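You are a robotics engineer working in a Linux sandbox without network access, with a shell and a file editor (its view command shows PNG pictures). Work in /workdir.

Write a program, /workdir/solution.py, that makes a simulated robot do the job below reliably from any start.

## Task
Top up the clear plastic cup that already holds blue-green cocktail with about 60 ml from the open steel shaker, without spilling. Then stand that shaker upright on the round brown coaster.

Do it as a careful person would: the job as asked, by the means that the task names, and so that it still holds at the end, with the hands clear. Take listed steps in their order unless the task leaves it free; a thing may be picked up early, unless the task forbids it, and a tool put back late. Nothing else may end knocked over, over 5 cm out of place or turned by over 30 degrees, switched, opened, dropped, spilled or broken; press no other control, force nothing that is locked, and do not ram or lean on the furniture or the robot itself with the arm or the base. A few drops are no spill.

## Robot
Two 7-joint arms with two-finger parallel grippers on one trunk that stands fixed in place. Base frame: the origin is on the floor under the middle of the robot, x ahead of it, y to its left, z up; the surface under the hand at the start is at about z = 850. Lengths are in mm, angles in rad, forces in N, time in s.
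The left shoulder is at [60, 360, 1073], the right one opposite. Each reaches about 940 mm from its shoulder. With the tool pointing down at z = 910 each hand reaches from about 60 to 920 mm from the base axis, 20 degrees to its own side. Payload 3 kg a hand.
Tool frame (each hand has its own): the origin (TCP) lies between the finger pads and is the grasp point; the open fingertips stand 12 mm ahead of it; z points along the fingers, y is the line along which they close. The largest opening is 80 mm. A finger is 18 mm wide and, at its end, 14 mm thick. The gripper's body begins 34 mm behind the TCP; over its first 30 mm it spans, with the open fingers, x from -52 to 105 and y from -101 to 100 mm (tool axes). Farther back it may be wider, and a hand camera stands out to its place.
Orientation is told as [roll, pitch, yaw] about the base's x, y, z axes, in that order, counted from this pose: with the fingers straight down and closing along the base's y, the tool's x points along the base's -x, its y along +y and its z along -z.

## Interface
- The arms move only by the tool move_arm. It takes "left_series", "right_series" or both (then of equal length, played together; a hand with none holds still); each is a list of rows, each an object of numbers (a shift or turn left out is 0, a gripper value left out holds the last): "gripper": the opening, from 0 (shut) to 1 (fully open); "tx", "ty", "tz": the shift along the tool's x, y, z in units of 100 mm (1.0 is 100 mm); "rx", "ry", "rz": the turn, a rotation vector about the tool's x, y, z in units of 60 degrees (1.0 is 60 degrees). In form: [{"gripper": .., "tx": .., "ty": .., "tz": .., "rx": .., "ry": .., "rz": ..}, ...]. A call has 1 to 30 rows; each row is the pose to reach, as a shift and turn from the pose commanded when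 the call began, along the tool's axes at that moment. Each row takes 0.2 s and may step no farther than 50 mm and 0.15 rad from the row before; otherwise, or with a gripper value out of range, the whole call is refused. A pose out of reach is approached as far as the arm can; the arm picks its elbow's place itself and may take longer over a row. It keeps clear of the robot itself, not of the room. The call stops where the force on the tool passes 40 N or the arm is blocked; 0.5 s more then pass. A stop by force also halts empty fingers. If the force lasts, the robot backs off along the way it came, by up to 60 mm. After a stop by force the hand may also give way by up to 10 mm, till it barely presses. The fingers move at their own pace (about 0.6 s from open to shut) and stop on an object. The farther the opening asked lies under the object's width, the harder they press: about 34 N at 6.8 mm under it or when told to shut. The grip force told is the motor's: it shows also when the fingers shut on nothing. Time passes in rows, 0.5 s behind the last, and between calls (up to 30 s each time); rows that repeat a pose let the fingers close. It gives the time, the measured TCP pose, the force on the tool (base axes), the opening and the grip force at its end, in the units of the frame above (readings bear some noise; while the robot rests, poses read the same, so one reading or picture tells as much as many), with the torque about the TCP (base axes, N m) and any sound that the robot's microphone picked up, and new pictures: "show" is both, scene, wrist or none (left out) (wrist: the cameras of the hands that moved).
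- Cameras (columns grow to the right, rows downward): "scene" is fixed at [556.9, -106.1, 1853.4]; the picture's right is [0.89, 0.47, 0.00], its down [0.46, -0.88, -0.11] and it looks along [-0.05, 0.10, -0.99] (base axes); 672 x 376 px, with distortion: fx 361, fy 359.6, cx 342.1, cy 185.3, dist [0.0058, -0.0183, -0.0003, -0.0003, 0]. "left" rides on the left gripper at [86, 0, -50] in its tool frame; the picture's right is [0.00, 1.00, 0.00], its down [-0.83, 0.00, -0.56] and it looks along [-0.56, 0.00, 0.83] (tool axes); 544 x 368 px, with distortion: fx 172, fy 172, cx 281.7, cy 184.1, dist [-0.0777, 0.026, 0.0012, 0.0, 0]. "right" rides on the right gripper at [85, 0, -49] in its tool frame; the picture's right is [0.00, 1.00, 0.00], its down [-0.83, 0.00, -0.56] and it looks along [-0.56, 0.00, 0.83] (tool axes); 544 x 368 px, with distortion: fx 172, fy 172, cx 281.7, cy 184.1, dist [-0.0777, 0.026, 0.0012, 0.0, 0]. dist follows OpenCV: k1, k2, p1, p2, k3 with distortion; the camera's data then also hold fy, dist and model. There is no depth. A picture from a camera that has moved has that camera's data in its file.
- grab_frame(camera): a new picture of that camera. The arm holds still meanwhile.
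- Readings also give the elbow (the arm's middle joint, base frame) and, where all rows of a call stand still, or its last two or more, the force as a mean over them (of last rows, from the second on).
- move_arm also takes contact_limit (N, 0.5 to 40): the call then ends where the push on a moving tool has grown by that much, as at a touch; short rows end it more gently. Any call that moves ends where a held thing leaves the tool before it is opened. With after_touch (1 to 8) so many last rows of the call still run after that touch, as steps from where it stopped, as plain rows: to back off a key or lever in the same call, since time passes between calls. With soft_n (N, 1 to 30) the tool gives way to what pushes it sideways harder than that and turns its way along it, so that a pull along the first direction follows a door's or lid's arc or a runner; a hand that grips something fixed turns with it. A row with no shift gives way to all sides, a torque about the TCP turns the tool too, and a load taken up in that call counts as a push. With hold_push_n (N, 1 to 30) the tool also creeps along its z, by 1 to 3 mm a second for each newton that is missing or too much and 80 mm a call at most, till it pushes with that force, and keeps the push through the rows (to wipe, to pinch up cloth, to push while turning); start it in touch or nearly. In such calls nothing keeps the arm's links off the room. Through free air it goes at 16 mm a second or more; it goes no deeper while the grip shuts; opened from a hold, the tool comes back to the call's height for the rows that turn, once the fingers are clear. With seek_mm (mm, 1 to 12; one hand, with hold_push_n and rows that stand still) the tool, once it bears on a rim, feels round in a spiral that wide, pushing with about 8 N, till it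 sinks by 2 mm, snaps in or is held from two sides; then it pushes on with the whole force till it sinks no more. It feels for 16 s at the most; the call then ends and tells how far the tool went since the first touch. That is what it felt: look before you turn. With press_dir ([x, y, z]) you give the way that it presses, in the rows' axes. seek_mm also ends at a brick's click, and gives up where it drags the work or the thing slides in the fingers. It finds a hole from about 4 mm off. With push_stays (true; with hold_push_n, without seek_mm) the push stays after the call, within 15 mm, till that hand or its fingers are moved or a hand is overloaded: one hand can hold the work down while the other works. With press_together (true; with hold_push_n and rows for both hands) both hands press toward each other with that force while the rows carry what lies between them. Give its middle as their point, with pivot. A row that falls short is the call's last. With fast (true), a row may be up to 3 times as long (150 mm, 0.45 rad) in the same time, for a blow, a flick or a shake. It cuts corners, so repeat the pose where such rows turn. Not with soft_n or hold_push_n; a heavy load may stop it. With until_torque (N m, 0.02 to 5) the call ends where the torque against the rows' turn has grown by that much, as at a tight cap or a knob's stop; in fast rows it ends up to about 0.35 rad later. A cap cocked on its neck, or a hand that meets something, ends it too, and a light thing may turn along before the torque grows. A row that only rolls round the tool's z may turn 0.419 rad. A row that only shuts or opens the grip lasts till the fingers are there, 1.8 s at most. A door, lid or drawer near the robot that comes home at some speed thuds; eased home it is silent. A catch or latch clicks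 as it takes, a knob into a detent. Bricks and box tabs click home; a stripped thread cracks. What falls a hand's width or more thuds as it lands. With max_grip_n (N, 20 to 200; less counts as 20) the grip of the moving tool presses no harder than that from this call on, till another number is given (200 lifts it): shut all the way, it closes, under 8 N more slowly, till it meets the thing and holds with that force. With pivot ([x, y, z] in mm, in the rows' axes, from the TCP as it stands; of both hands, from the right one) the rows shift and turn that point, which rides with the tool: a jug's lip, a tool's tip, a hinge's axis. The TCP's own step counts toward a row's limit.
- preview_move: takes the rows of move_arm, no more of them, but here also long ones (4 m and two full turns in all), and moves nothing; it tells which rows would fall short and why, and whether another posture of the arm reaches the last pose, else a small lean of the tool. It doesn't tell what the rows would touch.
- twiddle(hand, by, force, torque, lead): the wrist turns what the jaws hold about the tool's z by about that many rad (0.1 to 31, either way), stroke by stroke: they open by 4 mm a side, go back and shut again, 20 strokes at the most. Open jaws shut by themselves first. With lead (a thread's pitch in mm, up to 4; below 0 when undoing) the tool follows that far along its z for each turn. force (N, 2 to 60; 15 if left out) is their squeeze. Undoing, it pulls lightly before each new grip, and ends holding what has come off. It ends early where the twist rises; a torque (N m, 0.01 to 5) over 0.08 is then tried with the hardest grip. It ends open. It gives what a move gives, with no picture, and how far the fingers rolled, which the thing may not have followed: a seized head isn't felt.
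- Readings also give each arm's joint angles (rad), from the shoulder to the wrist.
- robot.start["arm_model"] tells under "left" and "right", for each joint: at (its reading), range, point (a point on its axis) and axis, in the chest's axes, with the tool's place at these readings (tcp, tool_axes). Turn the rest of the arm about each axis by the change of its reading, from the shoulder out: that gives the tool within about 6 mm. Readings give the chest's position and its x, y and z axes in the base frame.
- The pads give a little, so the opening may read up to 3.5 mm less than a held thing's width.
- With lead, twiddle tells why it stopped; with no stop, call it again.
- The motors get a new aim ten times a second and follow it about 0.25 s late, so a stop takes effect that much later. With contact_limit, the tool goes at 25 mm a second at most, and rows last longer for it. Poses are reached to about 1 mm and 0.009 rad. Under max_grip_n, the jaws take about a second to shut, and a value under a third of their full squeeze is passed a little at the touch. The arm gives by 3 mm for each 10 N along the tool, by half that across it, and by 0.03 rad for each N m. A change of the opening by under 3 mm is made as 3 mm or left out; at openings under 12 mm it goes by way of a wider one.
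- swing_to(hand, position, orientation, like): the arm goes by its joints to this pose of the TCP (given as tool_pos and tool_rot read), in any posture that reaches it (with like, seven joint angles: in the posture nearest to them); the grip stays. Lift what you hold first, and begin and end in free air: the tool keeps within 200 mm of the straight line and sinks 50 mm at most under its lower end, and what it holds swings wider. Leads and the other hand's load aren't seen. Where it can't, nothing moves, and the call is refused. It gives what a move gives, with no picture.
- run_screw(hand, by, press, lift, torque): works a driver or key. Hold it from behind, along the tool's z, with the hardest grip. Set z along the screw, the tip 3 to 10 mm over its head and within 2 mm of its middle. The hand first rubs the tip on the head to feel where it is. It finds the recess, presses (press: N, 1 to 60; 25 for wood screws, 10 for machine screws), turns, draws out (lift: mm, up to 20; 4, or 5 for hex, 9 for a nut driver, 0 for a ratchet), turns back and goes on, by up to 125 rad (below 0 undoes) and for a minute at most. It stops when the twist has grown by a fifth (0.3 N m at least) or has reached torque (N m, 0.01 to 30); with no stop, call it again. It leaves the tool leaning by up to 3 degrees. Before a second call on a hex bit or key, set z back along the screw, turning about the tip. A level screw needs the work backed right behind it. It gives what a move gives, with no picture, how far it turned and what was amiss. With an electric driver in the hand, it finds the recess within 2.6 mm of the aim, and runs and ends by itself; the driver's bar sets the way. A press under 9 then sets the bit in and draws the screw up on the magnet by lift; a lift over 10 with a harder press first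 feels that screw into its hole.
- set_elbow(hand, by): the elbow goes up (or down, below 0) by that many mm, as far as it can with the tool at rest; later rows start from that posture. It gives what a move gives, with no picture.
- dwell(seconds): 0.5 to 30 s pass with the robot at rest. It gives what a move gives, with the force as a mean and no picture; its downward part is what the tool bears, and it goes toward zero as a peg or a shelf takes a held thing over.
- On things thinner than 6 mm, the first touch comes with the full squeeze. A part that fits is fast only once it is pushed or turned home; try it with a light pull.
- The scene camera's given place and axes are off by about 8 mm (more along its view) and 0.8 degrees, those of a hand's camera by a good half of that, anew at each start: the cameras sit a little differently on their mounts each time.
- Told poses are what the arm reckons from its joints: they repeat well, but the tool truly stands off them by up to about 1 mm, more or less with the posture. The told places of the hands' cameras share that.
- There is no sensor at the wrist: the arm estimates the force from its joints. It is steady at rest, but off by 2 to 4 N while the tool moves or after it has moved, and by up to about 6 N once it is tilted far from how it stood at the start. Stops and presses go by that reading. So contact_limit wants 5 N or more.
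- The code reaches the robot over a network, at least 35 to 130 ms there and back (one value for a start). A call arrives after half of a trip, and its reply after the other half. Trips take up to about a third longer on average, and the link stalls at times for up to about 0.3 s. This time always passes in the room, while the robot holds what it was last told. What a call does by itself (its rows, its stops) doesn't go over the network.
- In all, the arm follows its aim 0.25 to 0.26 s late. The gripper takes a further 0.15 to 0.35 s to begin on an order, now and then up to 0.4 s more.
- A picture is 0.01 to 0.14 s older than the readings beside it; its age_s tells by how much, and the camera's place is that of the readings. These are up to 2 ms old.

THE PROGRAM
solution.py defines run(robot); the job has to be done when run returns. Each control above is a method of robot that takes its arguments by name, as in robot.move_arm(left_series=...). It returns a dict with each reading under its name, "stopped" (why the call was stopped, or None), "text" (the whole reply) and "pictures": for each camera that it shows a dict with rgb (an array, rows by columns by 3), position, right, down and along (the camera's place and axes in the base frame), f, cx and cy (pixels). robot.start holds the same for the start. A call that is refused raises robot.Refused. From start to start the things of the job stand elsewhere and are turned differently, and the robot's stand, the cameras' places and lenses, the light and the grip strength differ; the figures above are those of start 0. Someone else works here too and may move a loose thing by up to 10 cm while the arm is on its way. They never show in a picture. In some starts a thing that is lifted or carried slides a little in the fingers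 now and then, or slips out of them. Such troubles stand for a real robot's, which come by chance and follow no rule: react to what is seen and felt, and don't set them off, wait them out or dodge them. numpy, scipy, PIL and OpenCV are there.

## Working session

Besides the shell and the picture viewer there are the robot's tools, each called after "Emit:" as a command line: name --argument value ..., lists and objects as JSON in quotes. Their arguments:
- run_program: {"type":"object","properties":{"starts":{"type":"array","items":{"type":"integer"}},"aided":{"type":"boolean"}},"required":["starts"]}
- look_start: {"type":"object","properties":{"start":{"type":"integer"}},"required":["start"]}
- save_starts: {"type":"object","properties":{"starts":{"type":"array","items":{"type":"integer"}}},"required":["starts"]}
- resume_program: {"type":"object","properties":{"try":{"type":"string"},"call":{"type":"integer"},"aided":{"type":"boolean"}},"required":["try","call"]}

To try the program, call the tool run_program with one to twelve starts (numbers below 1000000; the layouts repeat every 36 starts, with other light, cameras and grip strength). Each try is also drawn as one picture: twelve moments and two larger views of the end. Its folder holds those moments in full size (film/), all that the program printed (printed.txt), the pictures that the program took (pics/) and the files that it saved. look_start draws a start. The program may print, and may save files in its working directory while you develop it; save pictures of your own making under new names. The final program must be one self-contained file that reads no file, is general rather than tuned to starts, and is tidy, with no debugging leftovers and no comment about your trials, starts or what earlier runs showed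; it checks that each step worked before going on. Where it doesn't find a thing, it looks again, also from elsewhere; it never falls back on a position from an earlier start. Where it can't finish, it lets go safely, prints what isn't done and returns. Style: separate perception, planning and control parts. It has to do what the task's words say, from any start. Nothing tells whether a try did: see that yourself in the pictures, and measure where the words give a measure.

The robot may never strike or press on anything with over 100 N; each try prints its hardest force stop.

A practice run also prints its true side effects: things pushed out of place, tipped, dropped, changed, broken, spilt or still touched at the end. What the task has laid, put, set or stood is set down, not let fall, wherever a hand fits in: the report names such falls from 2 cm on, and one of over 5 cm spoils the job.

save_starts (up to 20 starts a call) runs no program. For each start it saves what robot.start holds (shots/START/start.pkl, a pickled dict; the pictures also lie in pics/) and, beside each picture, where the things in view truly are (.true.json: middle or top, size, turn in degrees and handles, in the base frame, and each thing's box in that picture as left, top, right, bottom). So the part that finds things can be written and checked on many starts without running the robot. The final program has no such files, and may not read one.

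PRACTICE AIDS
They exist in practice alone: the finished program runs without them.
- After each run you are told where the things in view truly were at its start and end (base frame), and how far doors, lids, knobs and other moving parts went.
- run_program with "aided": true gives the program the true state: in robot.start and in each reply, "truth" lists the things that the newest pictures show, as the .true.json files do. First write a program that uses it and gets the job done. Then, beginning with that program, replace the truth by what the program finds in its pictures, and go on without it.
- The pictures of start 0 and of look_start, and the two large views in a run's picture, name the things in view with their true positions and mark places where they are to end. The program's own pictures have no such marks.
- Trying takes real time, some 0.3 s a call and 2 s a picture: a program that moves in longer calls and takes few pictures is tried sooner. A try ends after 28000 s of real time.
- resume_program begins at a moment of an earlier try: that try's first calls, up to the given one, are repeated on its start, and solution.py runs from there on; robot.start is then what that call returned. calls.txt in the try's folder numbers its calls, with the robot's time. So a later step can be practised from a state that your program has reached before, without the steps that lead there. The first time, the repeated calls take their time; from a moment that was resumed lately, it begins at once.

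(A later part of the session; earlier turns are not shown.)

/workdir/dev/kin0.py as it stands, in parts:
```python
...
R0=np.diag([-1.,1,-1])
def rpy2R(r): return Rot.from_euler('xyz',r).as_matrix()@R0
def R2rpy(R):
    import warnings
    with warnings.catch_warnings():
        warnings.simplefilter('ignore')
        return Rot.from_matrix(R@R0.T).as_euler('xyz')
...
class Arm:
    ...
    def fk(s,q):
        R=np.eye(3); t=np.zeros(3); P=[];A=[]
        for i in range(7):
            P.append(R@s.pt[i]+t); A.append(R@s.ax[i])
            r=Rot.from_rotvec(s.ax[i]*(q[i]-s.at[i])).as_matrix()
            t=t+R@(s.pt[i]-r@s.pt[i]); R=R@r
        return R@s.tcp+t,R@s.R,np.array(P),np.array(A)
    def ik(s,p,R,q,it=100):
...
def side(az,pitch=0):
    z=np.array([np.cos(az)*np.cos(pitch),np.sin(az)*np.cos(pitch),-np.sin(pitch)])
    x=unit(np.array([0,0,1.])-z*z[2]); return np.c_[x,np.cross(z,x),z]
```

```bash
cd /workdir/dev; cat > help0.py <<'E'
import pickle
class Bot:
    def __init__(s,robot):
        s.r=robot; s.st=robot.start; s.last=dict(robot.start); s.log=[]
    def upd(s,o):
        s.last.update({k:v for k,v in o.items()}); return o
    def pose(s,h): return np.array(s.last[h+'_tool_pos'],float),rpy2R(s.last[h+'_tool_rot'])
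    def q(s,h): return np.array(s.last[h+'_joint angles'])
    def goto(s,h,p,R=None,step=40,astep=.12,grip=None,**kw):
        for _ in range(10):
            p0,R0_=s.pose(h)
            R=R0_ if R is None else R
            d=R0_.T@(np.array(p)-p0); w=Rot.from_matrix(R0_.T@R).as_rotvec()
            n=max(1,int(np.ceil(max(np.linalg.norm(d)/step,np.linalg.norm(w)/astep))))
            rows=[]
            for i in range(1,min(n,30)+1):
                t=d*i/n/100; r=w*i/n/(np.pi/3)
                row=dict(tx=t[0],ty=t[1],tz=t[2],rx=r[0],ry=r[1],rz=r[2])
                if grip is not None: row['gripper']=grip
                rows.append({k:float(v) for k,v in row.items()})
            o=s.upd(s.r.move_arm(**{h+'_series':rows},**kw))
            if o['stopped']: print('STOP',o['stopped']); break
            if n<=30: break
        return o
    def swing(s,h,p,R,like=None):
        kw={} if like is None else dict(like=[float(x) for x in like])
        o=s.upd(s.r.swing_to(hand=h,position=[float(x) for x in p],orientation=[float(x) for x in R2rpy(R)],**kw))
        print('swing',h,o['stopped'],np.round(s.q(h),2),s.pose(h)[0]); return o
    def snap(s,c,tag=''):
        o=s.r.grab_frame(camera=c); s.upd(o)
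        s.log.append((tag,c,o['pictures'][c],{k:v for k,v in s.last.items() if k not in('pictures',)}))
        return o['pictures'][c]
    def save(s): pickle.dump(s.log,open('log.pkl','wb'))
E
cat > e1.py <<'E'
def run(robot):
    b=Bot(robot)
    L=Arm(robot.start,'left')
    p=np.array([520,0,1150.]); R=side(-np.pi/2,-.2)
    q=L.ik(p,R,[0,.2,0,2.4,1.86,1.41,.5])
    o=b.swing('left',p,R,q); print(o['text'])
    b.goto('right',[520,-230,1150],R0)
    b.snap('left','grip side'); b.snap('scene')
    b.goto('right',[520,-200,1150],rpy2R([0,0,np.pi/2]))
    b.snap('left','grip front')
    b.goto('right',[520,-230,1150],rpy2R([0,0,-np.pi/2]))
    b.snap('left','grip back')
    b.goto('right',[600,-252,1100],R0)
    b.goto('right',[620,-252,1030],R0)
    b.snap('right','cup')
    b.goto('right',[583,-94,1080],R0)
    b.snap('right','shaker top')
    b.goto('right',[650,-94,1060],R0)
    b.snap('right','shaker top')
    b.goto('right',[520,-330,1200],R0)
    b.goto('left',[583,60,1100],side(-np.pi/2))
    b.goto('left',[583,60,940],side(-np.pi/2))
    print(b.q('left'))
    b.snap('left','shaker side')
    b.goto('left',[583,-10,940],side(-np.pi/2))
    b.snap('left','shaker side')
    o=b.goto('left',[583,60,940],side(-np.pi/2))
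    print(o['text'])
    b.goto('left',[583,60,1050],side(-np.pi/2))
    b.goto('left',[720,0,1050],side(-1.7,-.2))
    b.goto('left',[700,-150,1000],side(-1.7,.1))
    b.snap('left','cup side')
    b.goto('left',[700,-170,940],side(-1.7,.1))
    b.snap('left','cup side')
    print(b.q('left'))
    b.goto('left',[700,-170,1040],side(-1.7,.1))
    b.save()
E
cat kin0.py help0.py e1.py > ../solution.py
```

```text
(no output)
```

Emit:
run_program --starts '[0]' --aided true

```text
start 0: the program ran to its end; ended at 30 s after 29 calls; force stops 1, the hardest at 42 N; side effects: none; picture: runs/003_start0/film.png
truly, at the start (base frame, mm): shaker tin middle [583.0, -94.0, 920.0], turned 129.0 degrees; cup of cocktail middle [656.0, -252.0, 882.0], turned -90.0 degrees; coaster middle [548.0, 167.0, 853.0], turned 141.0 degrees; fifth lane button middle [408.0, -310.0, 853.0], slid to -0.0 (shut 0.0, open 3.0); fifth lane carriage middle [634.0, -258.0, 843.0], slid to 600.0 (shut 0.0, open 674.0); third lane button middle [388.0, 292.0, 853.0], slid to -0.0 (shut 0.0, open 3.0); fourth lane button middle [384.0, -6.0, 853.0], slid to -0.0 (shut 0.0, open 3.0)
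truly, at the end (base frame, mm): shaker tin middle [580.0, -108.0, 920.0], turned 127.0 degrees; cup of cocktail middle [656.0, -252.0, 882.0], turned -90.0 degrees; coaster middle [548.0, 167.0, 853.0], turned 141.0 degrees; fifth lane carriage middle [634.0, -258.0, 843.0], slid to 600.0 (shut 0.0, open 674.0); fifth lane button middle [408.0, -310.0, 853.0], slid to -0.0 (shut 0.0, open 3.0); fourth lane button middle [384.0, -6.0, 853.0], slid to -0.0 (shut 0.0, open 3.0)
truly, parts that move: fifth lane button slides from 0 (shut) to 3 (open) mm: -0 at the start, -0 to -0 on the way, -0 at the end; fifth lane carriage slides from 0 (shut) to 674 (open) mm: 600 at the start, 600 to 600 on the way, 600 at the end; third lane button slides from 0 (shut) to 3 (open) mm: -0 at the start, -0 to -0 on the way, -0 at the end; fourth lane button slides from 0 (shut) to 3 (open) mm: -0 at the start, -0 to -0 on the way, -0 at the end
swing left None [0.21 0.04 0.14 2.31 1.96 1.47 0.74] [5.2010e+02 3.0000e-01 1.1501e+03]
time: 3.4
left_tool_pos: [520.1, 0.3, 1150.1]
left_tool_rot: [3.134, 1.372, -1.574]
left_force: [2.1, 2.4, -1.4]
left_ft_torque: [-0.07, -0.02, -0.3]
left_finger_gap: 79.9
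left_finger_force: 0.2
left_joint angles: [0.209, 0.042, 0.138, 2.313, 1.955, 1.47, 0.735]
left_elbow: [149.9, 328.9, 1385.2]
right_tool_pos: [506.6, -282.8, 1188.0]
right_tool_rot: [0.002, -0.003, -0.002]
right_force: [-1.7, -1.5, -1.5]
right_ft_torque: [0.06, -0.28, -0.11]
right_finger_gap: 79.9
right_finger_force: 0.0
right_joint angles: [0.086, -0.344, 0.073, 2.133, 0.026, 1.347, 0.15]
right_elbow: [31.1, -356.0, 1398.0]
chest position: [-0.1, -0.1, 1072.9]
chest axes: [[1.0, 0.0, 0.0], [0.0, 1.0, 0.0], [0.0, 0.0, 1.0]]
[0.101 0.511 0.098 2.11  1.716 1.442 0.499]
time: 24.3
left_tool_pos: [583.2, 58.5, 940.1]
left_tool_rot: [-2.014, 1.566, -0.44]
left_force: [0.5, 1.0, -0.4]
left_ft_torque: [0.1, -0.05, -0.24]
left_finger_gap: 79.9
left_finger_force: 0.1
left_joint angles: [0.089, 0.513, 0.113, 2.11, 1.712, 1.431, 0.499]
left_elbow: [285.0, 331.0, 1307.9]
right_tool_pos: [525.3, -227.2, 1144.0]
right_tool_rot: [-0.012, -0.002, -1.401]
right_force: [-0.5, 0.7, -0.1]
right_ft_torque: [0.01, 0.04, -0.22]
right_finger_gap: 79.9
right_finger_force: 0.1
right_joint angles: [2.365, -1.716, -0.827, 1.99, -1.367, 2.313, -3.641]
right_elbow: [331.0, -541.1, 1082.9]
left joints allow a turn about the tool's z of: [4.014, -1.571]
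chest position: [-0.1, -0.3, 1072.9]
chest axes: [[1.0, 0.0, 0.0], [0.0, 1.0, 0.0001], [0.0, -0.0001, 1.0]]
STOP stopped in row 2 (left hand): the force on the tool passed its limit at 42 N (the readings are from after the stop); the commanded pose is now the measured one
[0.389 0.92  0.134 1.208 1.557 1.175 1.066]
```

View /workdir/runs/003_start0/film.png

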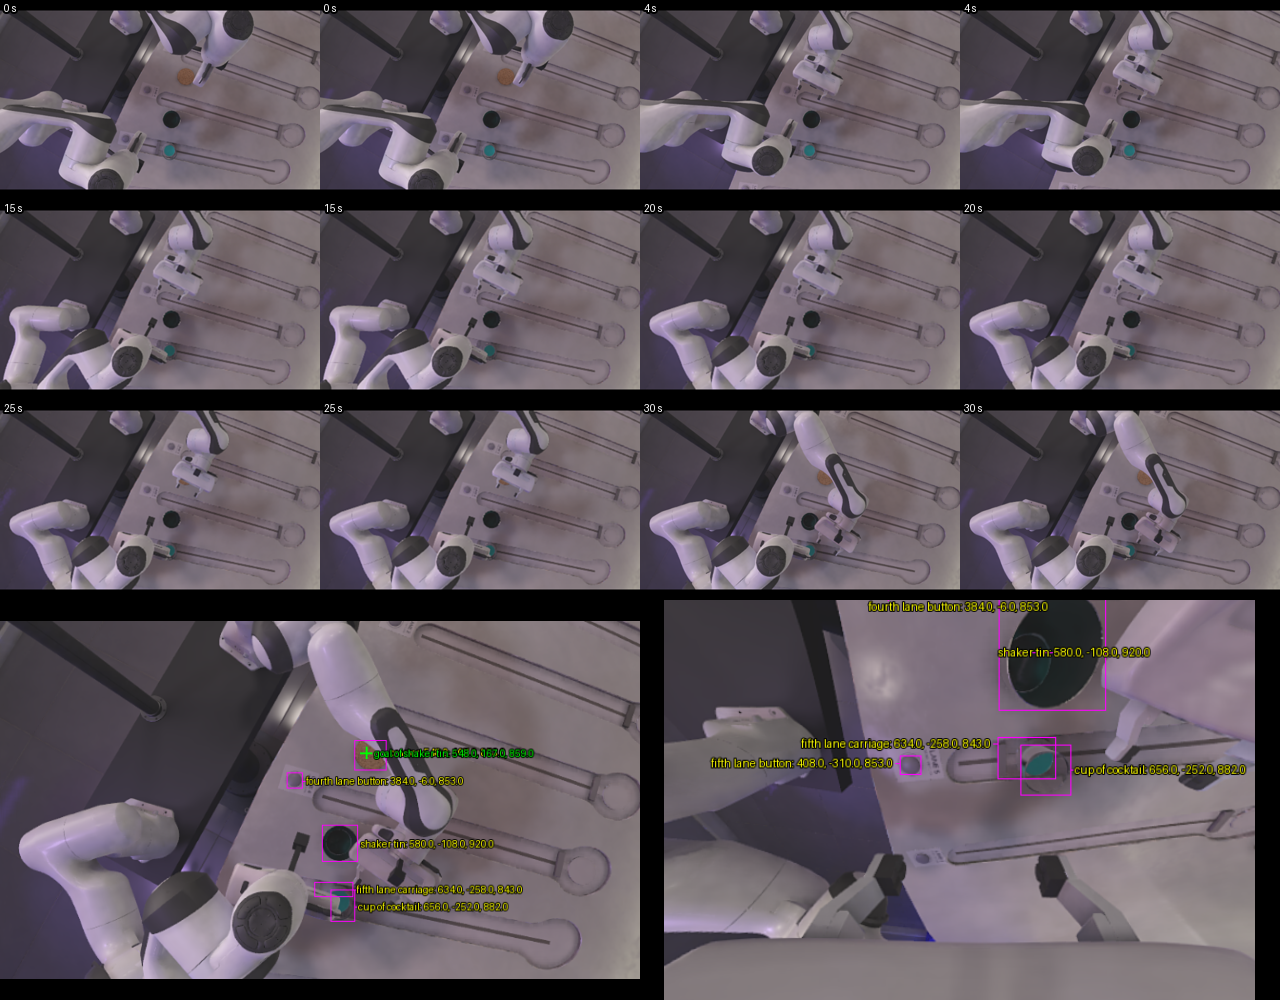

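```bash
cd /workdir/runs/003_start0; ls . pics film; cat calls.txt | cut -c1-200
```

```text
.:
calls.txt
film
film.png
log.pkl
pics
printed.txt
solution.py

film:
00_0s.png
01_0s.png
02_4s.png
03_4s.png
04_15s.png
05_15s.png
06_20s.png
07_20s.png
08_25s.png
09_25s.png
10_30s.png
11_30s.png

pics:
000_left.json
000_left.png
000_right.json
000_right.png
000_scene.json
000_scene.png
003_left.json
003_left.png
004_scene.json
004_scene.png
006_left.json
006_left.png
009_left.json
009_left.png
012_right.json
012_right.png
014_right.json
014_right.png
016_right.json
016_right.png
021_left.json
021_left.png
023_left.json
023_left.png
029_left.json
029_left.png
031_left.json
031_left.png
1 3.4 s swing_to
2 4.4 s move_arm
3 4.4 s grab_frame
4 4.5 s grab_frame
5 7.8 s move_arm
6 7.8 s grab_frame
7 14.7 s move_arm
8 14.7 s grab_frame
9 15.8 s move_arm
10 17.3 s move_arm
11 17.4 s grab_frame
12 18.1 s move_arm
13 18.2 s grab_frame
14 18.9 s move_arm
15 19.0 s grab_frame
16 19.7 s move_arm
17 20.9 s move_arm
18 22.3 s move_arm
19 22.3 s grab_frame
20 23.3 s move_arm
21 23.3 s grab_frame
22 24.3 s move_arm
23 25.4 s move_arm
24 26.9 s move_arm
25 28.3 s move_arm
26 28.3 s grab_frame
27 29.3 s move_arm
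28 29.3 s grab_frame
29 30.4 s move_arm
```

```bash
cd /workdir; cat > dev/mont.py <<'E'
import cv2,numpy as np,sys
def mont(files,out,cols=2,scale=1.0,crop=None,labels=None):
    ims=[]
    for i,f in enumerate(files):
        im=cv2.imread(f) if isinstance(f,str) else f
        if crop: im=im[crop[1]:crop[3],crop[0]:crop[2]]
        im=cv2.resize(im,None,fx=scale,fy=scale,interpolation=cv2.INTER_CUBIC)
        lab=labels[i] if labels else (f.split('/')[-1] if isinstance(f,str) else '')
        cv2.putText(im,str(lab),(3,14),0,.45,(0,255,255),1); ims.append(im)
    h=max(i.shape[0] for i in ims); w=max(i.shape[1] for i in ims)
    ims=[cv2.copyMakeBorder(i,0,h-i.shape[0],0,w-i.shape[1],cv2.BORDER_CONSTANT) for i in ims]
    while len(ims)%cols: ims.append(np.zeros_like(ims[0]))
    cv2.imwrite(out,np.vstack([np.hstack(ims[i:i+cols]) for i in range(0,len(ims),cols)]))
if __name__=='__main__':
    mont(sys.argv[4:],sys.argv[1],int(sys.argv[2]),float(sys.argv[3]))
E
P=runs/003_start0/pics; python3 dev/mont.py pics/a.png 2 1.6 $P/003_left.png $P/006_left.png $P/021_left.png $P/023_left.png $P/029_left.png $P/031_left.png
```

```text
(no output)
```

View /workdir/pics/a.png

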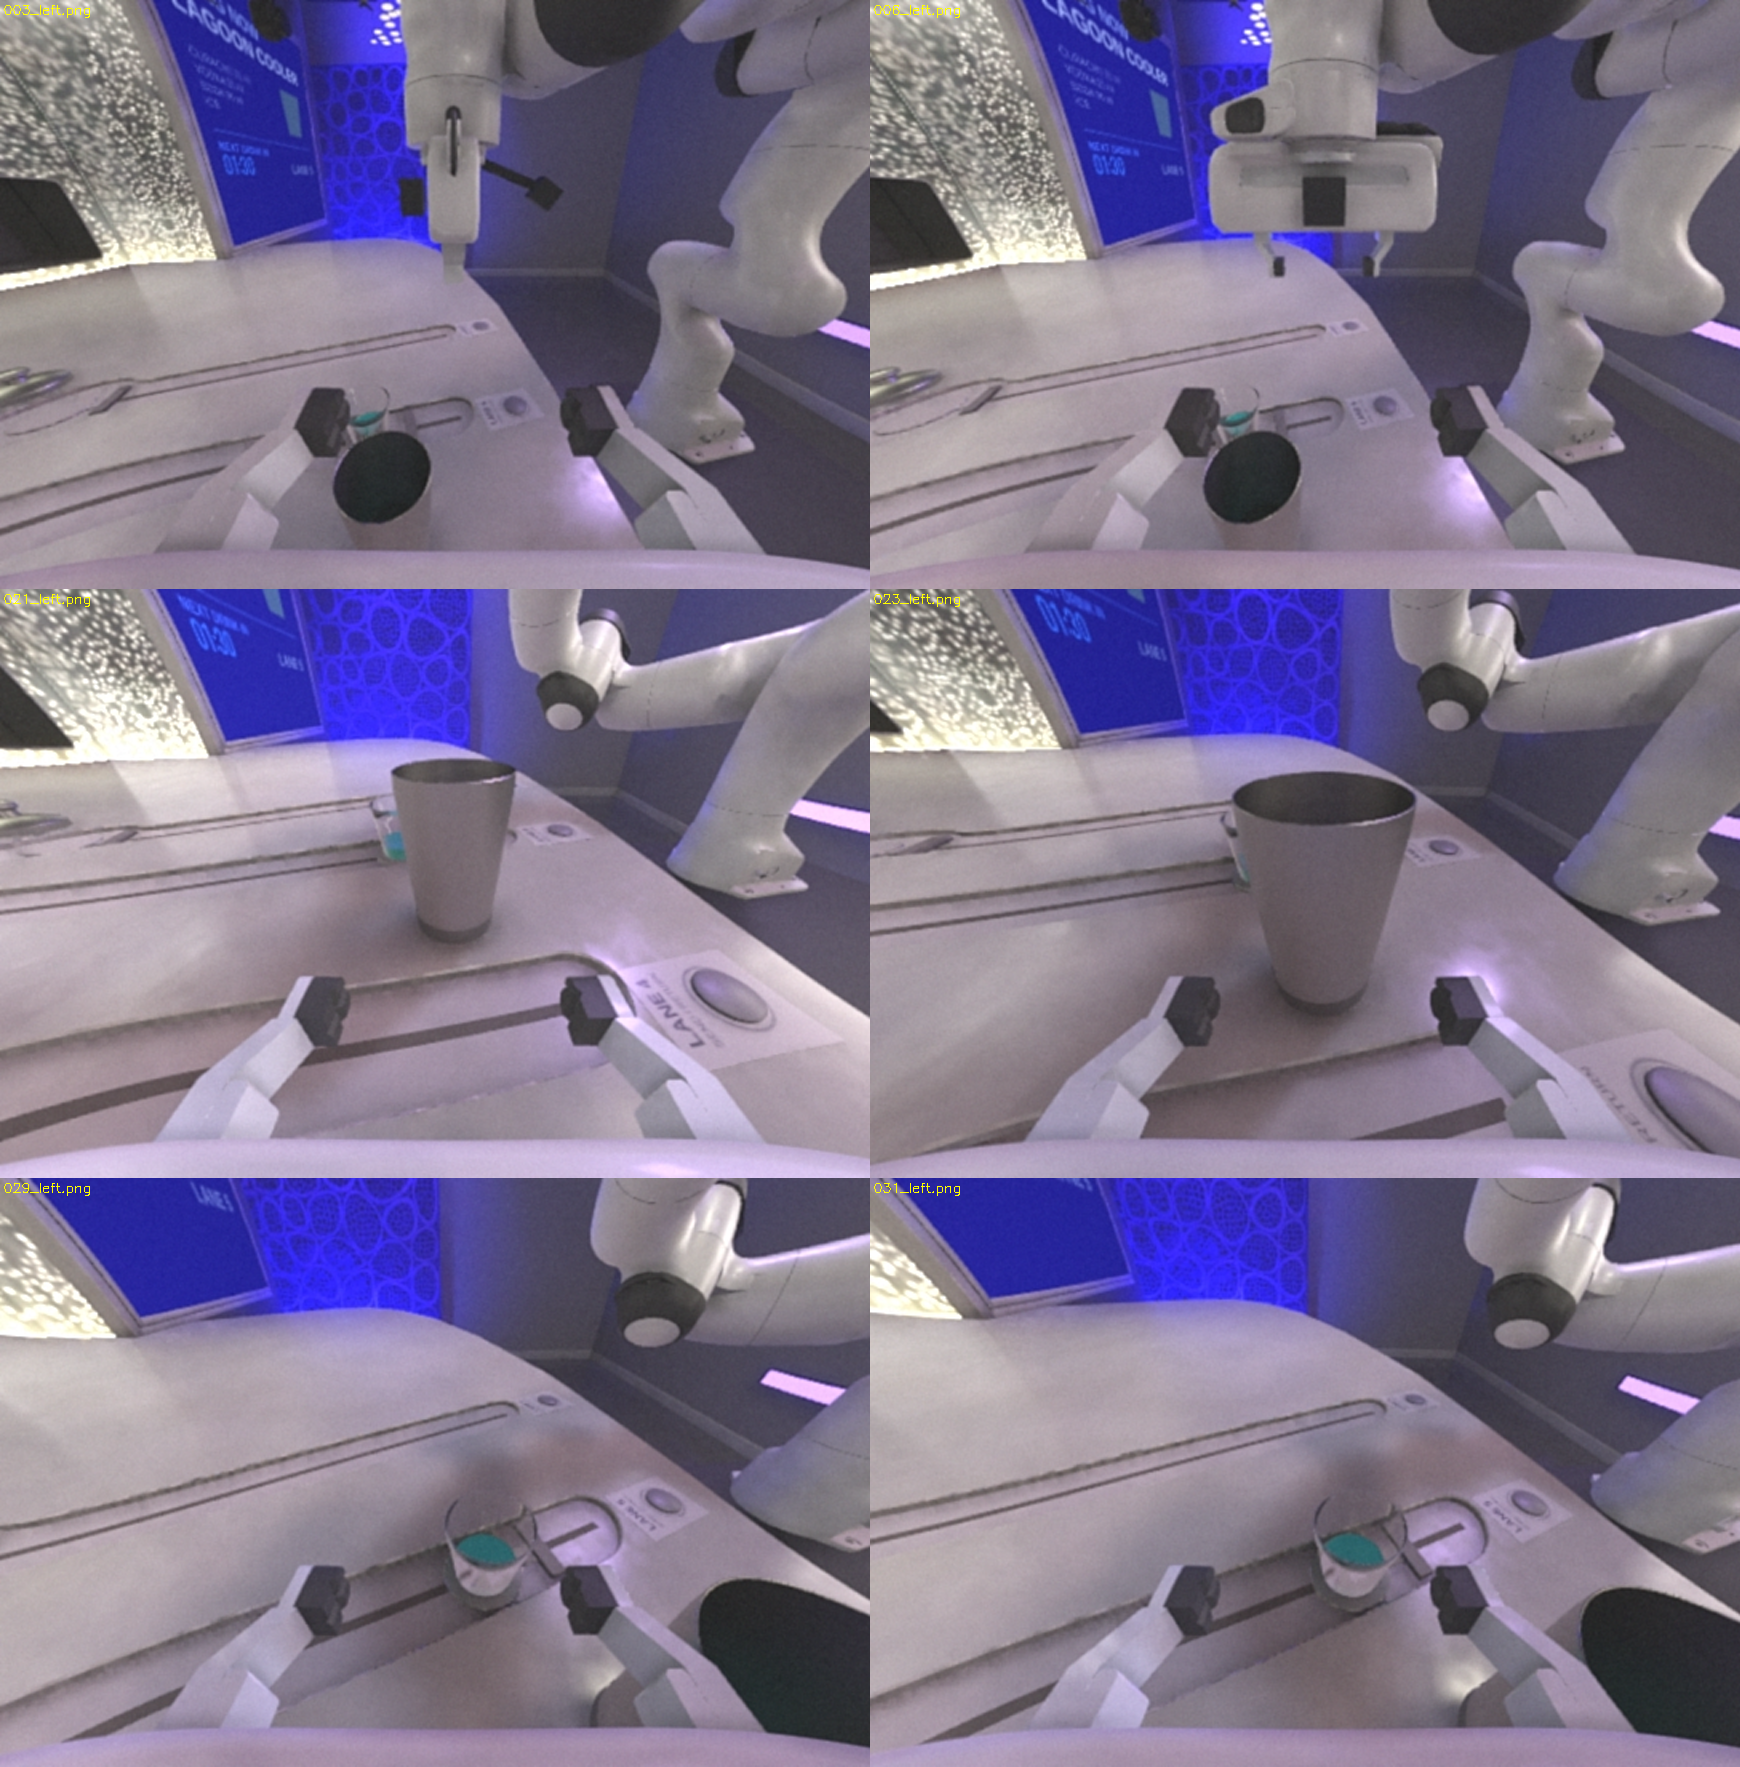

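```bash
cd /workdir/dev; cat > cam0.py <<'E'
import numpy as np,cv2,json
class Cam:
    def __init__(s,p):
        s.pos=np.array(p['position'],float); s.A=np.array([p['right'],p['down'],p['along']],float)
        s.K=np.array([[p['f'],0,p['cx']],[0,p.get('fy',p['f']),p['cy']],[0,0,1]]); s.d=np.array(p.get('dist',np.zeros(5)),float); s.rgb=p.get('rgb')
    def proj(s,P):
        P=np.asarray(P,float); c=(P.reshape(-1,3)-s.pos)@s.A.T
        return cv2.projectPoints(c,np.zeros(3),np.zeros(3),s.K,s.d)[0].reshape(P.shape[:-1]+(2,))
    def ray(s,uv):
        uv=np.asarray(uv,float).reshape(-1,1,2)
        n=cv2.undistortPointsIter(uv,s.K,s.d,None,None,(3,30,1e-8)).reshape(-1,2)
        r=np.c_[n,np.ones(len(n))]@s.A; return r/np.linalg.norm(r,axis=1,keepdims=True)
    def plane(s,uv,z):
        r=s.ray(uv); return s.pos+r*((z-s.pos[2])/r[:,2])[:,None]
def circ(c,r,z,n=90):
    a=np.linspace(0,2*np.pi,n); return np.c_[c[0]+r*np.cos(a),c[1]+r*np.sin(a),np.full(n,z)]
def zoom(cam,box,sc,curves=()):
    im=cv2.resize(cam.rgb[box[1]:box[3],box[0]:box[2],::-1],None,fx=sc,fy=sc,interpolation=cv2.INTER_CUBIC)
    for P in curves:
        uv=(cam.proj(P)-box[:2]+.5)*sc-.5
        for u in uv: cv2.circle(im,(int(round(u[0])),int(round(u[1]))),1,(0,0,255),-1)
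    return im
E
cat > t2.py <<'E'
from cam0 import *
from mont import mont
import pickle
np.set_printoptions(precision=1,suppress=True,linewidth=150)
log=pickle.load(open('../runs/003_start0/log.pkl','rb'))
for i,l in enumerate(log): print(i,l[0],l[1],l[2]['position'],l[3]['right_tool_pos'],l[3]['left_tool_pos'])
ims=[]
for k in (7,8):
    c=Cam(log[k][2]); g=c.rgb.astype(float).mean(2)
    ims.append(zoom(c,np.array([205,95,365,275]),4,[circ((583,-94),42.5,990,40),circ((583,-94),30,850,30),circ((583,-94),36.25,920,30)]))
c=Cam(log[9][2])
ims.append(zoom(c,np.array([260,185,350,285]),7,[circ((656,-252),38,919,40),circ((656,-252),27,844,30)]))
mont(ims,'../pics/a.png',3)
# gripper side
c=Cam(log[0][2]); tp=np.array(log[0][3]['right_tool_pos'])
for n,uv in dict(cam_right=(563,187),cam_bot=(547,210),cam_top=(545,176),cam_left=(525,198),box_tl=(400,180),box_bl=(400,216),box_br=(423,216),wrist_l=(407,147),wrist_r=(498,147),stalk=(485,163)).items():
    r=c.ray(np.array(uv)/1.6)[0]; P=c.pos+r*(tp[1]+ (12 if n[:3] in('cam','box') else 0)-c.pos[1])/r[1]; print(n,(P-tp)*[-1,1,-1])
c=Cam(log[2][2]); tp=np.array(log[2][3]['right_tool_pos'])
for n,uv in dict(box_tl=(1304,177),box_br=(1345,226),pilot=(1212,120),pil_top=(1240,88),pil_b=(1240,137),cable=(1441,130)).items():
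    r=c.ray((np.array(uv)-[870,0])/1.6)[0]; P=c.pos+r*(tp[1]+ (52 if n[:3] in('box') else 0)-c.pos[1])/r[1]; print(n,(P-tp))
E
python3 t2.py
```

```text
0 grip side left [ 519.7   66.7 1224.8] [520.1, -230.0, 1150.2] [519.9, 0.0, 1150.2]
1  scene [ 556.9 -106.1 1853.4] [520.1, -230.0, 1150.2] [519.9, 0.0, 1150.2]
2 grip front left [ 519.9   66.7 1224.8] [519.8, -200.3, 1150.3] [520.0, 0.1, 1150.2]
3 grip back left [ 519.8   66.6 1224.8] [520.1, -229.4, 1150.3] [520.0, 0.0, 1150.2]
4 cup right [ 513.5 -146.2 1193.7] [527.0, -230.4, 1144.7] [519.6, 0.1, 1150.1]
5 shaker top right [ 512.  -144.6 1192.8] [525.9, -228.6, 1143.5] [519.6, 0.2, 1150.1]
6 shaker top right [ 511.4 -143.6 1192.6] [525.3, -227.7, 1143.6] [519.6, 0.2, 1150.1]
7 shaker side left [ 581.8  110.  1026.9] [525.0, -227.4, 1144.2] [582.9, 59.5, 941.1]
8 shaker side left [ 583.5   40.6 1026. ] [525.1, -227.1, 1144.1] [582.5, -9.2, 939.7]
9 cup side left [ 707.1 -108.9 1094. ] [524.9, -227.4, 1144.2] [701.1, -149.5, 1003.2]
10 cup side left [ 713.  -114.6 1091.4] [525.0, -227.4, 1144.2] [703.7, -154.0, 1000.0]
cam_right [109.9  12.  -69.5]
cam_bot [ 96.6  12.  -47.2]
cam_top [ 90.8  12.  -79.3]
cam_left [ 73.1  12.  -58.5]
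box_tl [-49.6  12.  -75. ]
box_bl [-51.7  12.  -40.6]
box_br [-28.4  12.  -40.5]
wrist_l [ -43.     0.  -105.4]
wrist_r [  45.5    0.  -105.4]
stalk [ 33.4   0.  -90.8]
box_tl [12.9 52.  76.7]
box_br [-18.   52.   41.2]
pilot [ 94.1   0.  124.4]
pil_top [ 67.7   0.  147.5]
pil_b [ 71.1   0.  110.7]
cable [-103.3    0.   117. ]
```

View /workdir/pics/a.png

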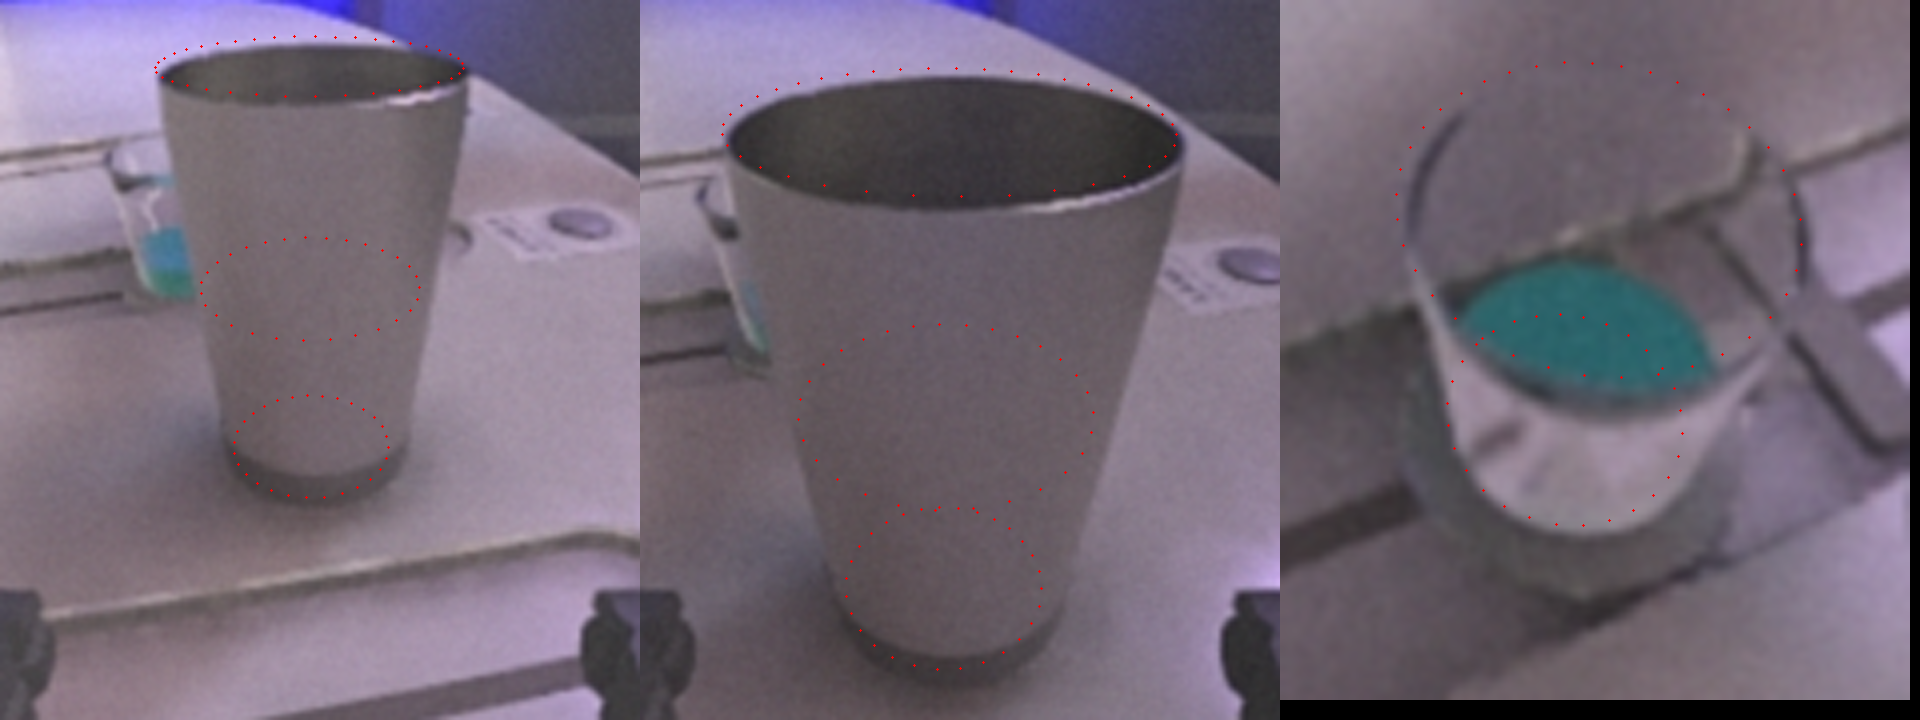

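```bash
cd /workdir/dev; cat > t3.py <<'E'
from kin0 import *
from cam0 import *
import pickle
np.set_printoptions(precision=3,suppress=True,linewidth=150)
log=pickle.load(open('../runs/003_start0/log.pkl','rb'))
st=pickle.load(open('../shots/0/start.pkl','rb'))
def track(a,q,p,R,n=30):
    p0,R0_,_,_=a.fk(q); w=Rot.from_matrix(R0_.T@R).as_rotvec()
    for i in range(1,n+1):
        q=a.ik(p0+(p-p0)*i/n,R0_@Rot.from_rotvec(w*i/n).as_matrix(),q)
    return q
for h,idx in (('left',[0,7,8,9,10]),('right',[0,2])):
    a=Arm(st,h)
    q=np.array(log[0][3][h+'_joint angles']) if h=='left' else a.at
    for k in idx:
        r=log[k][3]; p=np.array(r[h+'_tool_pos']); R=rpy2R(r[h+'_tool_rot'])
        qs=track(a,q,p,R); q=np.array(r[h+'_joint angles'])
        print(h,k,'sim',qs,'real',q,'fkerr',a.fk(q)[0]-p)
c=Cam(st['pictures']['scene']); print(c.plane([(160,92)],740))
st=pickle.load(open('../shots/32/start.pkl','rb'));c=Cam(st['pictures']['scene']); print(c.plane([(1885-1344,983-752)],740))
# shaker profile by silhouette
for k in (7,8):
    c=Cam(log[k][2]); g=cv2.GaussianBlur(c.rgb.astype(np.float32),(0,0),.8)
    out=[]
    for z in range(865,990,12):
        ys=np.arange(26,50,.1); e=[]
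        for s in (1,-1):
            # tangent point
            D=np.hypot(583-c.pos[0],-94-c.pos[1]); u=np.array([583-c.pos[0],-94-c.pos[1]])/D; v=np.array([-u[1],u[0]])*s
            P=np.array([583,-94])+ys[:,None]*(v*np.sqrt(1-(ys[:,None]/D)**2)-u*ys[:,None]/D)
            uv=c.proj(np.c_[P,np.full(len(P),z)]).astype(np.float32)
            I=cv2.remap(g,uv[None,:,0],uv[None,:,1],cv2.INTER_CUBIC)[0]
            d=np.linalg.norm(I[8:]-I[:-8],axis=1); e.append(ys[4+d.argmax()])
        out.append((z-850,round(e[0],1),round(e[1],1),round(sum(e),1)))
    print([tuple(float(x) for x in o) for o in out])
E
python3 t3.py
```

```text
left 0 sim [0.209 0.042 0.138 2.311 1.953 1.47  0.734] real [0.209 0.042 0.138 2.311 1.955 1.47  0.733] fkerr [ 0.184 -0.185  0.121]
left 7 sim [0.159 0.508 0.035 2.114 1.734 1.465 0.503] real [0.101 0.511 0.098 2.11  1.716 1.442 0.499] fkerr [ 0.719 -0.308  0.71 ]
left 8 sim [0.185 0.55  0.156 2.043 1.8   1.335 0.525] real [0.178 0.55  0.164 2.044 1.798 1.33  0.525] fkerr [-0.273 -0.221 -0.22 ]
left 9 sim [0.381 0.892 0.138 1.251 1.579 1.174 1.011] real [0.382 0.894 0.136 1.25  1.581 1.175 1.011] fkerr [ 0.211  0.369 -0.871]
left 10 sim [0.393 0.918 0.129 1.209 1.562 1.176 1.066] real [0.389 0.92  0.134 1.208 1.557 1.175 1.066] fkerr [ 0.297  0.408 -0.595]
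right 0 sim [ 0.121 -0.26   0.14   2.148  0.037  1.249  0.247] real [ 0.12  -0.26   0.141  2.149  0.037  1.25   0.246] fkerr [-0.359 -0.303 -0.624]
right 2 sim [ 0.299 -0.231  0.033  2.121  0.005  1.25  -1.242] real [ 0.298 -0.23   0.033  2.122  0.005  1.25  -1.244] fkerr [-0.004 -0.761 -0.984]
[[-156.584    0.535  740.   ]]
[[-163.122   -9.256  740.   ]]
[(15.0, 34.8, 37.5, 72.3), (27.0, 34.1, 37.7, 71.8), (39.0, 36.0, 38.2, 74.2), (51.0, 36.3, 39.9, 76.2), (63.0, 35.3, 40.1, 75.4), (75.0, 39.2, 41.6, 80.8), (87.0, 39.4, 41.9, 81.3), (99.0, 48.0, 43.0, 91.0), (111.0, 40.7, 43.8, 84.5), (123.0, 41.8, 45.0, 86.8), (135.0, 41.4, 44.8, 86.2)]
[(15.0, 33.5, 39.5, 73.0), (27.0, 34.6, 38.1, 72.7), (39.0, 35.7, 38.8, 74.5), (51.0, 36.7, 39.4, 76.1), (63.0, 38.2, 40.7, 78.9), (75.0, 33.2, 40.9, 74.1), (87.0, 44.1, 41.8, 85.9), (99.0, 44.9, 43.0, 87.9), (111.0, 46.7, 43.7, 90.4), (123.0, 47.1, 44.6, 91.7), (135.0, 40.8, 42.0, 82.8)]
```

```bash
cd /workdir/dev; cat > e2.py <<'E'
def best_ik(a,p,R,n=40):
    rng=np.random.default_rng(0); S=[]
    for k in range(n):
        q=a.ik(np.array(p,float),R,rng.uniform(a.rng[:,0],a.rng[:,1]))
        if q is not None:
            _,_,P,A=a.fk(q); m=np.minimum(q-a.rng[:,0],a.rng[:,1]-q).min()
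            S.append((min(m,.5)*100+P[4,2]+.3*P[3,2]-10*np.abs(q-a.at).sum(),q))
    return max(S,key=lambda s:s[0])[1]
def run(robot):
    b=Bot(robot)
    L=Arm(robot.start,'left'); Rr=Arm(robot.start,'right')
    sh=np.array([583.,-94,850]); cup=np.array([656.,-252,919])
    az=-.9; u=np.array([np.cos(az),np.sin(az),0]); Rg=side(az,np.radians(5))
    g=sh+[0,0,54]-5.5*u
    p=g-90*u+[0,0,130]
    b.swing('left',p,Rg,L.ik(p,Rg,[0,.2,0,2.4,1.86,1.41,.5]))
    azw=1.2; uw=np.array([np.cos(azw),np.sin(azw),0]); Rw=side(azw,.6)
    pw=cup-125*uw+[0,0,45]
    b.swing('right',pw+[0,0,100],Rw,best_ik(Rr,pw+[0,0,100],Rw))
    b.goto('right',pw,Rw); b.snap('right','cup0')
    b.snap('left','high')
    b.goto('left',g-90*u,Rg); b.goto('left',g-90*u,Rg); b.snap('left','pre')
    b.goto('left',g-45*u,Rg); b.goto('left',g-45*u,Rg); b.snap('left','pre2')
    b.goto('left',g,Rg,step=8); b.snap('left','at')
    def tell(tag):
        o=b.upd(robot.dwell(seconds=2)); print(tag,o['time'],o['left_force'],o['left_ft_torque'],o['left_finger_gap'],o['left_finger_force'],o['left_tool_pos'],[t for t in o.get('truth',[]) if 'shak' in t['name']][:1])
        return o
    tell('at'); tell('at')
    o=b.upd(robot.move_arm(left_series=[dict(gripper=0.)]*3)); print(o['text'])
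    b.snap('left','shut'); tell('shut')
    b.goto('left',g+[0,0,100],Rg,step=10); b.snap('left','lift'); tell('lift'); o=tell('lift'); print(o.get('truth'))
    azp=-.6; d=azp-np.radians(60); e=np.array([np.cos(d),np.sin(d),0]); Rp=side(azp,np.radians(5)); up=np.array([np.cos(azp),np.sin(azp),0])
    lip=5.5*up+[0,0,86]+42.5*e
    def pose(th):
        T=Rot.from_rotvec(np.cross([0,0,1],e)*np.radians(th)).as_matrix()
        hl=np.interp(th,[0,30,50,60,80],[150,90,35,22,18])
        return cup-14*e+[0,0,hl]-T@lip,T@Rp
    b.goto('left',*pose(0),step=15,astep=.05)
    for th in (15,30,40,45,50): b.goto('left',*pose(th),step=10,astep=.04)
    for th in list(range(52,77,2)):
        b.goto('left',*pose(th),step=5,astep=.015)
        b.snap('right',f'{th}a'); tell(th); b.snap('right',f'{th}b'); b.snap('left',f'{th}')
    for th in (70,60,50,40,30,15,0): b.goto('left',*pose(th),step=10,astep=.04)
    b.snap('right','end'); tell('end')
    b.save()
E
cat kin0.py help0.py e2.py > ../solution.py
```

```text
(no output)
```

Emit:
run_program --starts '[0]' --aided true

```text
start 0: the program ran to its end; ended at 113 s after 103 calls; force stops 0; side effects: shaker is still touched; picture: runs/004_start0/film.png
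truly, at the start (base frame, mm): shaker tin middle [583.0, -94.0, 920.0], turned 129.0 degrees; cup of cocktail middle [656.0, -252.0, 882.0], turned -90.0 degrees; coaster middle [548.0, 167.0, 853.0], turned 141.0 degrees; fifth lane button middle [408.0, -310.0, 853.0], slid to -0.0 (shut 0.0, open 3.0); fifth lane carriage middle [634.0, -258.0, 843.0], slid to 600.0 (shut 0.0, open 674.0); third lane button middle [388.0, 292.0, 853.0], slid to -0.0 (shut 0.0, open 3.0); fourth lane button middle [384.0, -6.0, 853.0], slid to -0.0 (shut 0.0, open 3.0)
truly, at the end (base frame, mm): shaker tin middle [663.0, -186.0, 989.0], turned 147.0 degrees; cup of cocktail middle [656.0, -252.0, 882.0], turned -90.0 degrees; coaster middle [548.0, 167.0, 853.0], turned 141.0 degrees; fifth lane carriage middle [634.0, -258.0, 843.0], slid to 600.0 (shut 0.0, open 674.0); fifth lane button middle [408.0, -310.0, 853.0], slid to -0.0 (shut 0.0, open 3.0); fourth lane button middle [384.0, -6.0, 853.0], slid to -0.0 (shut 0.0, open 3.0)
truly, parts that move: fifth lane button slides from 0 (shut) to 3 (open) mm: -0 at the start, -0 to -0 on the way, -0 at the end; fifth lane carriage slides from 0 (shut) to 674 (open) mm: 600 at the start, 600 to 600 on the way, 600 at the end; third lane button slides from 0 (shut) to 3 (open) mm: -0 at the start, -0 to -0 on the way, -0 at the end; fourth lane button slides from 0 (shut) to 3 (open) mm: -0 at the start, -0 to -0 on the way, -0 at the end; sixth lane button slides from 0 (shut) to 3 (open) mm: -0 at the start, -0 to -0 on the way, -0 at the end
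p_z': [855.0, 1030.0]}]
58 64.7 [-0.2, 0.3, -4.0] [-0.1, -0.1, -0.08] 74.7 34.2 [660.1, -141.3, 936.2] [{'name': 'shaker tin', 'centre': [664.0, -156.0, 942.0], 'size': [87.0, 85.0, 140.0], 'yaw': 160.0, 'tilt': 58, 'foot_top_z': [855.0, 1028.0]}]
60 68.4 [2.0, -0.3, -3.2] [0.07, 0.05, -0.2] 74.7 34.2 [659.5, -140.5, 937.5] [{'name': 'shaker tin', 'centre': [664.0, -156.0, 943.0], 'size': [87.0, 85.0, 140.0], 'yaw': 160.0, 'tilt': 60, 'foot_top_z': [857.0, 1029.0]}]
62 72.2 [2.6, -0.8, -6.4] [0.08, -0.21, -0.17] 74.7 34.2 [659.4, -140.8, 940.1] [{'name': 'shaker tin', 'centre': [664.0, -156.0, 945.0], 'size': [87.0, 85.0, 140.0], 'yaw': 161.0, 'tilt': 62, 'foot_top_z': [861.0, 1029.0]}]
64 76.0 [0.1, 1.8, -4.9] [-0.06, -0.23, -0.42] 74.7 34.1 [659.7, -140.9, 942.9] [{'name': 'shaker tin', 'centre': [664.0, -156.0, 947.0], 'size': [87.0, 85.0, 140.0], 'yaw': 162.0, 'tilt': 64, 'foot_top_z': [864.0, 1031.0]}]
66 79.9 [-0.7, -0.6, -2.4] [0.08, -0.07, -0.18] 74.7 34.5 [659.5, -141.2, 946.2] [{'name': 'shaker tin', 'centre': [664.0, -157.0, 950.0], 'size': [87.0, 85.0, 140.0], 'yaw': 163.0, 'tilt': 66, 'foot_top_z': [868.0, 1031.0]}]
68 83.7 [-1.3, -0.6, -3.9] [0.12, -0.24, -0.14] 74.7 34.5 [659.8, -141.1, 948.9] [{'name': 'shaker tin', 'centre': [664.0, -157.0, 952.0], 'size': [87.0, 85.0, 140.0], 'yaw': 164.0, 'tilt': 68, 'foot_top_z': [872.0, 1032.0]}]
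70 87.5 [-2.0, -1.5, -2.1] [0.21, 0.08, -0.08] 74.7 33.8 [659.7, -141.5, 952.2] [{'name': 'shaker tin', 'centre': [664.0, -158.0, 955.0], 'size': [87.0, 85.0, 140.0], 'yaw': 165.0, 'tilt': 70, 'foot_top_z': [876.0, 1034.0]}]
72 91.3 [0.2, 0.2, -2.7] [0.16, 0.04, -0.27] 74.7 33.9 [659.8, -141.8, 955.1] [{'name': 'shaker tin', 'centre': [664.0, -158.0, 957.0], 'size': [87.0, 85.0, 140.0], 'yaw': 166.0, 'tilt': 72, 'foot_top_z': [880.0, 1034.0]}]
74 95.2 [0.2, -1.3, -3.6] [0.23, -0.08, -0.07] 74.7 33.9 [659.1, -143.4, 958.1] [{'name': 'shaker tin', 'centre': [663.0, -159.0, 960.0], 'size': [87.0, 85.0, 140.0], 'yaw': 167.0, 'tilt': 74, 'foot_top_z': [884.0, 1035.0]}]
76 99.1 [1.0, -1.7, -3.7] [0.18, -0.09, -0.11] 74.7 34.1 [659.7, -142.2, 960.6] [{'name': 'shaker tin', 'centre': [664.0, -158.0, 962.0], 'size': [87.0, 85.0, 140.0], 'yaw': 168.0, 'tilt': 76, 'foot_top_z': [888.0, 1035.0]}]
end 112.5 [-0.1, -1.9, -4.5] [-0.02, -0.09, -0.25] 74.7 34.1 [657.3, -179.4, 975.0] [{'name': 'shaker tin', 'centre': [663.0, -186.0, 989.0], 'size': [87.0, 85.0, 140.0], 'yaw': 147.0, 'tilt': 11, 'foot_top_z': [909.0, 1070.0]}]
```

```bash
cd /workdir/dev; head -32 ../runs/004_start0/printed.txt | cut -c1-330 | grep -v '^right_\|^chest'; cat > t4.py <<'E'
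from cam0 import *
from mont import mont
import pickle
log=pickle.load(open('../runs/004_start0/log.pkl','rb'))
L=[l for l in log if l[1]=='left']; L=[L[i] for i in (0,1,2,3,4,5,8,13,18)]
mont([l[2]['rgb'][:,:,::-1] for l in L],'../pics/a.png',3,1,labels=[l[0] for l in L])
L=[l for l in log if l[1]=='right']
mont([l[2]['rgb'][:,:,::-1] for l in L],'../pics/b.png',7,1.5,crop=(200,50,360,230),labels=[l[0] for l in L])
E
python3 t4.py
```

```text
swing left None [0.34 0.05 0.29 2.42 2.77 0.83 0.22] [ 523.3  -19.9 1034. ]
swing right None [-1.38  0.04  1.13  2.21  1.09  1.12  1.06] [ 610.9 -368.2 1064.4]
at 18.0 [0.4, 0.6, -0.2] [0.16, 0.06, -0.29] 79.9 0.0 [579.7, -89.8, 904.0] [{'name': 'shaker tin', 'centre': [584.0, -95.0, 920.0], 'size': [87.0, 85.0, 140.0], 'yaw': 129.0, 'tilt': 0, 'foot_top_z': [850.0, 990.0]}]
at 20.5 [0.5, 0.6, -0.2] [0.19, 0.05, -0.31] 79.9 0.2 [579.7, -89.8, 904.0] [{'name': 'shaker tin', 'centre': [584.0, -95.0, 920.0], 'size': [87.0, 85.0, 140.0], 'yaw': 129.0, 'tilt': 0, 'foot_top_z': [850.0, 990.0]}]
time: 22.1
left_tool_pos: [579.7, -89.8, 904.3]
left_tool_rot: [-0.012, 1.489, 2.225]
left_force: [2.6, -0.2, -2.5]
left_mean force: [2.01, -0.12, -1.92]
left_ft_torque: [0.04, -0.02, -0.7]
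left_finger_gap: 74.7
left_finger_force: 33.6
left_joint angles: [0.393, 0.553, 0.269, 2.093, 2.817, 0.958, 0.023]
left_elbow: [267.1, 250.1, 1300.1]
left joints allow a turn about the tool's z of: [3.84, -3.491]
shut 24.7 [2.4, -0.2, -2.5] [0.06, -0.01, -0.68] 74.7 33.9 [579.7, -89.8, 904.3] [{'name': 'shaker tin', 'centre': [584.0, -95.0, 920.0], 'size': [87.0, 85.0, 140.0], 'yaw': 129.0, 'tilt': 0, 'foot_top_z': [850.0, 990.0]}]
lift 29.8 [0.8, 1.0, -4.3] [0.02, -0.13, -0.3] 74.7 34.0 [579.0, -90.2, 1003.8] [{'name': 'shaker tin', 'centre': [583.0, -95.0, 1020.0], 'size': [87.0, 85.0, 140.0], 'yaw': 129.0, 'tilt': 0, 'foot_top_z': [949.0, 1090.0]}]
lift 32.3 [0.8, 1.0, -4.3] [0.01, -0.14, -0.29] 74.7 33.8 [579.0, -90.2, 1003.8] [{'name': 'shaker tin', 'centre': [583.0, -95.0, 1020.0], 'size': [87.0, 85.0, 140.0], 'yaw': 129.0, 'tilt': 0, 'foot_top_z': [949.0, 1090.0]}]
[{'name': 'shaker tin', 'centre': [583.0, -95.0, 1020.0], 'size': [87.0, 85.0, 140.0], 'yaw': 129.0, 'tilt': 0, 'foot_top_z': [949.0, 1090.0]}, {'name': 'cup of cocktail', 'centre': [656.0, -252.0, 882.0], 'size': [76.0, 76.0, 74.0], 'yaw': -90.0, 'tilt': 0, 'foot_top_z': [844.0, 919.0]}, {'name': 'coaster', 'centre': [548.0, 16
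52 53.2 [-1.0, -1.6, -4.1] [0.11, -0.17, 0.14] 74.7 34.2 [659.9, -142.2, 934.2] [{'name': 'shaker tin', 'centre': [664.0, -157.0, 942.0], 'size': [87.0, 85.0, 140.0], 'yaw': 157.0, 'tilt': 52, 'foot_top_z': [853.0, 1031.0]}]
54 57.1 [-0.8, -0.7, -2.7] [0.22, 0.08, -0.03] 74.7 33.8 [659.3, -141.6, 935.1] [{'name': 'shaker tin', 'centre': [664.0, -157.0, 942.0], 'size': [87.0, 85.0, 140.0], 'yaw': 158.0, 'tilt': 54, 'foot_top_z': [854.0, 1030.0]}]
```

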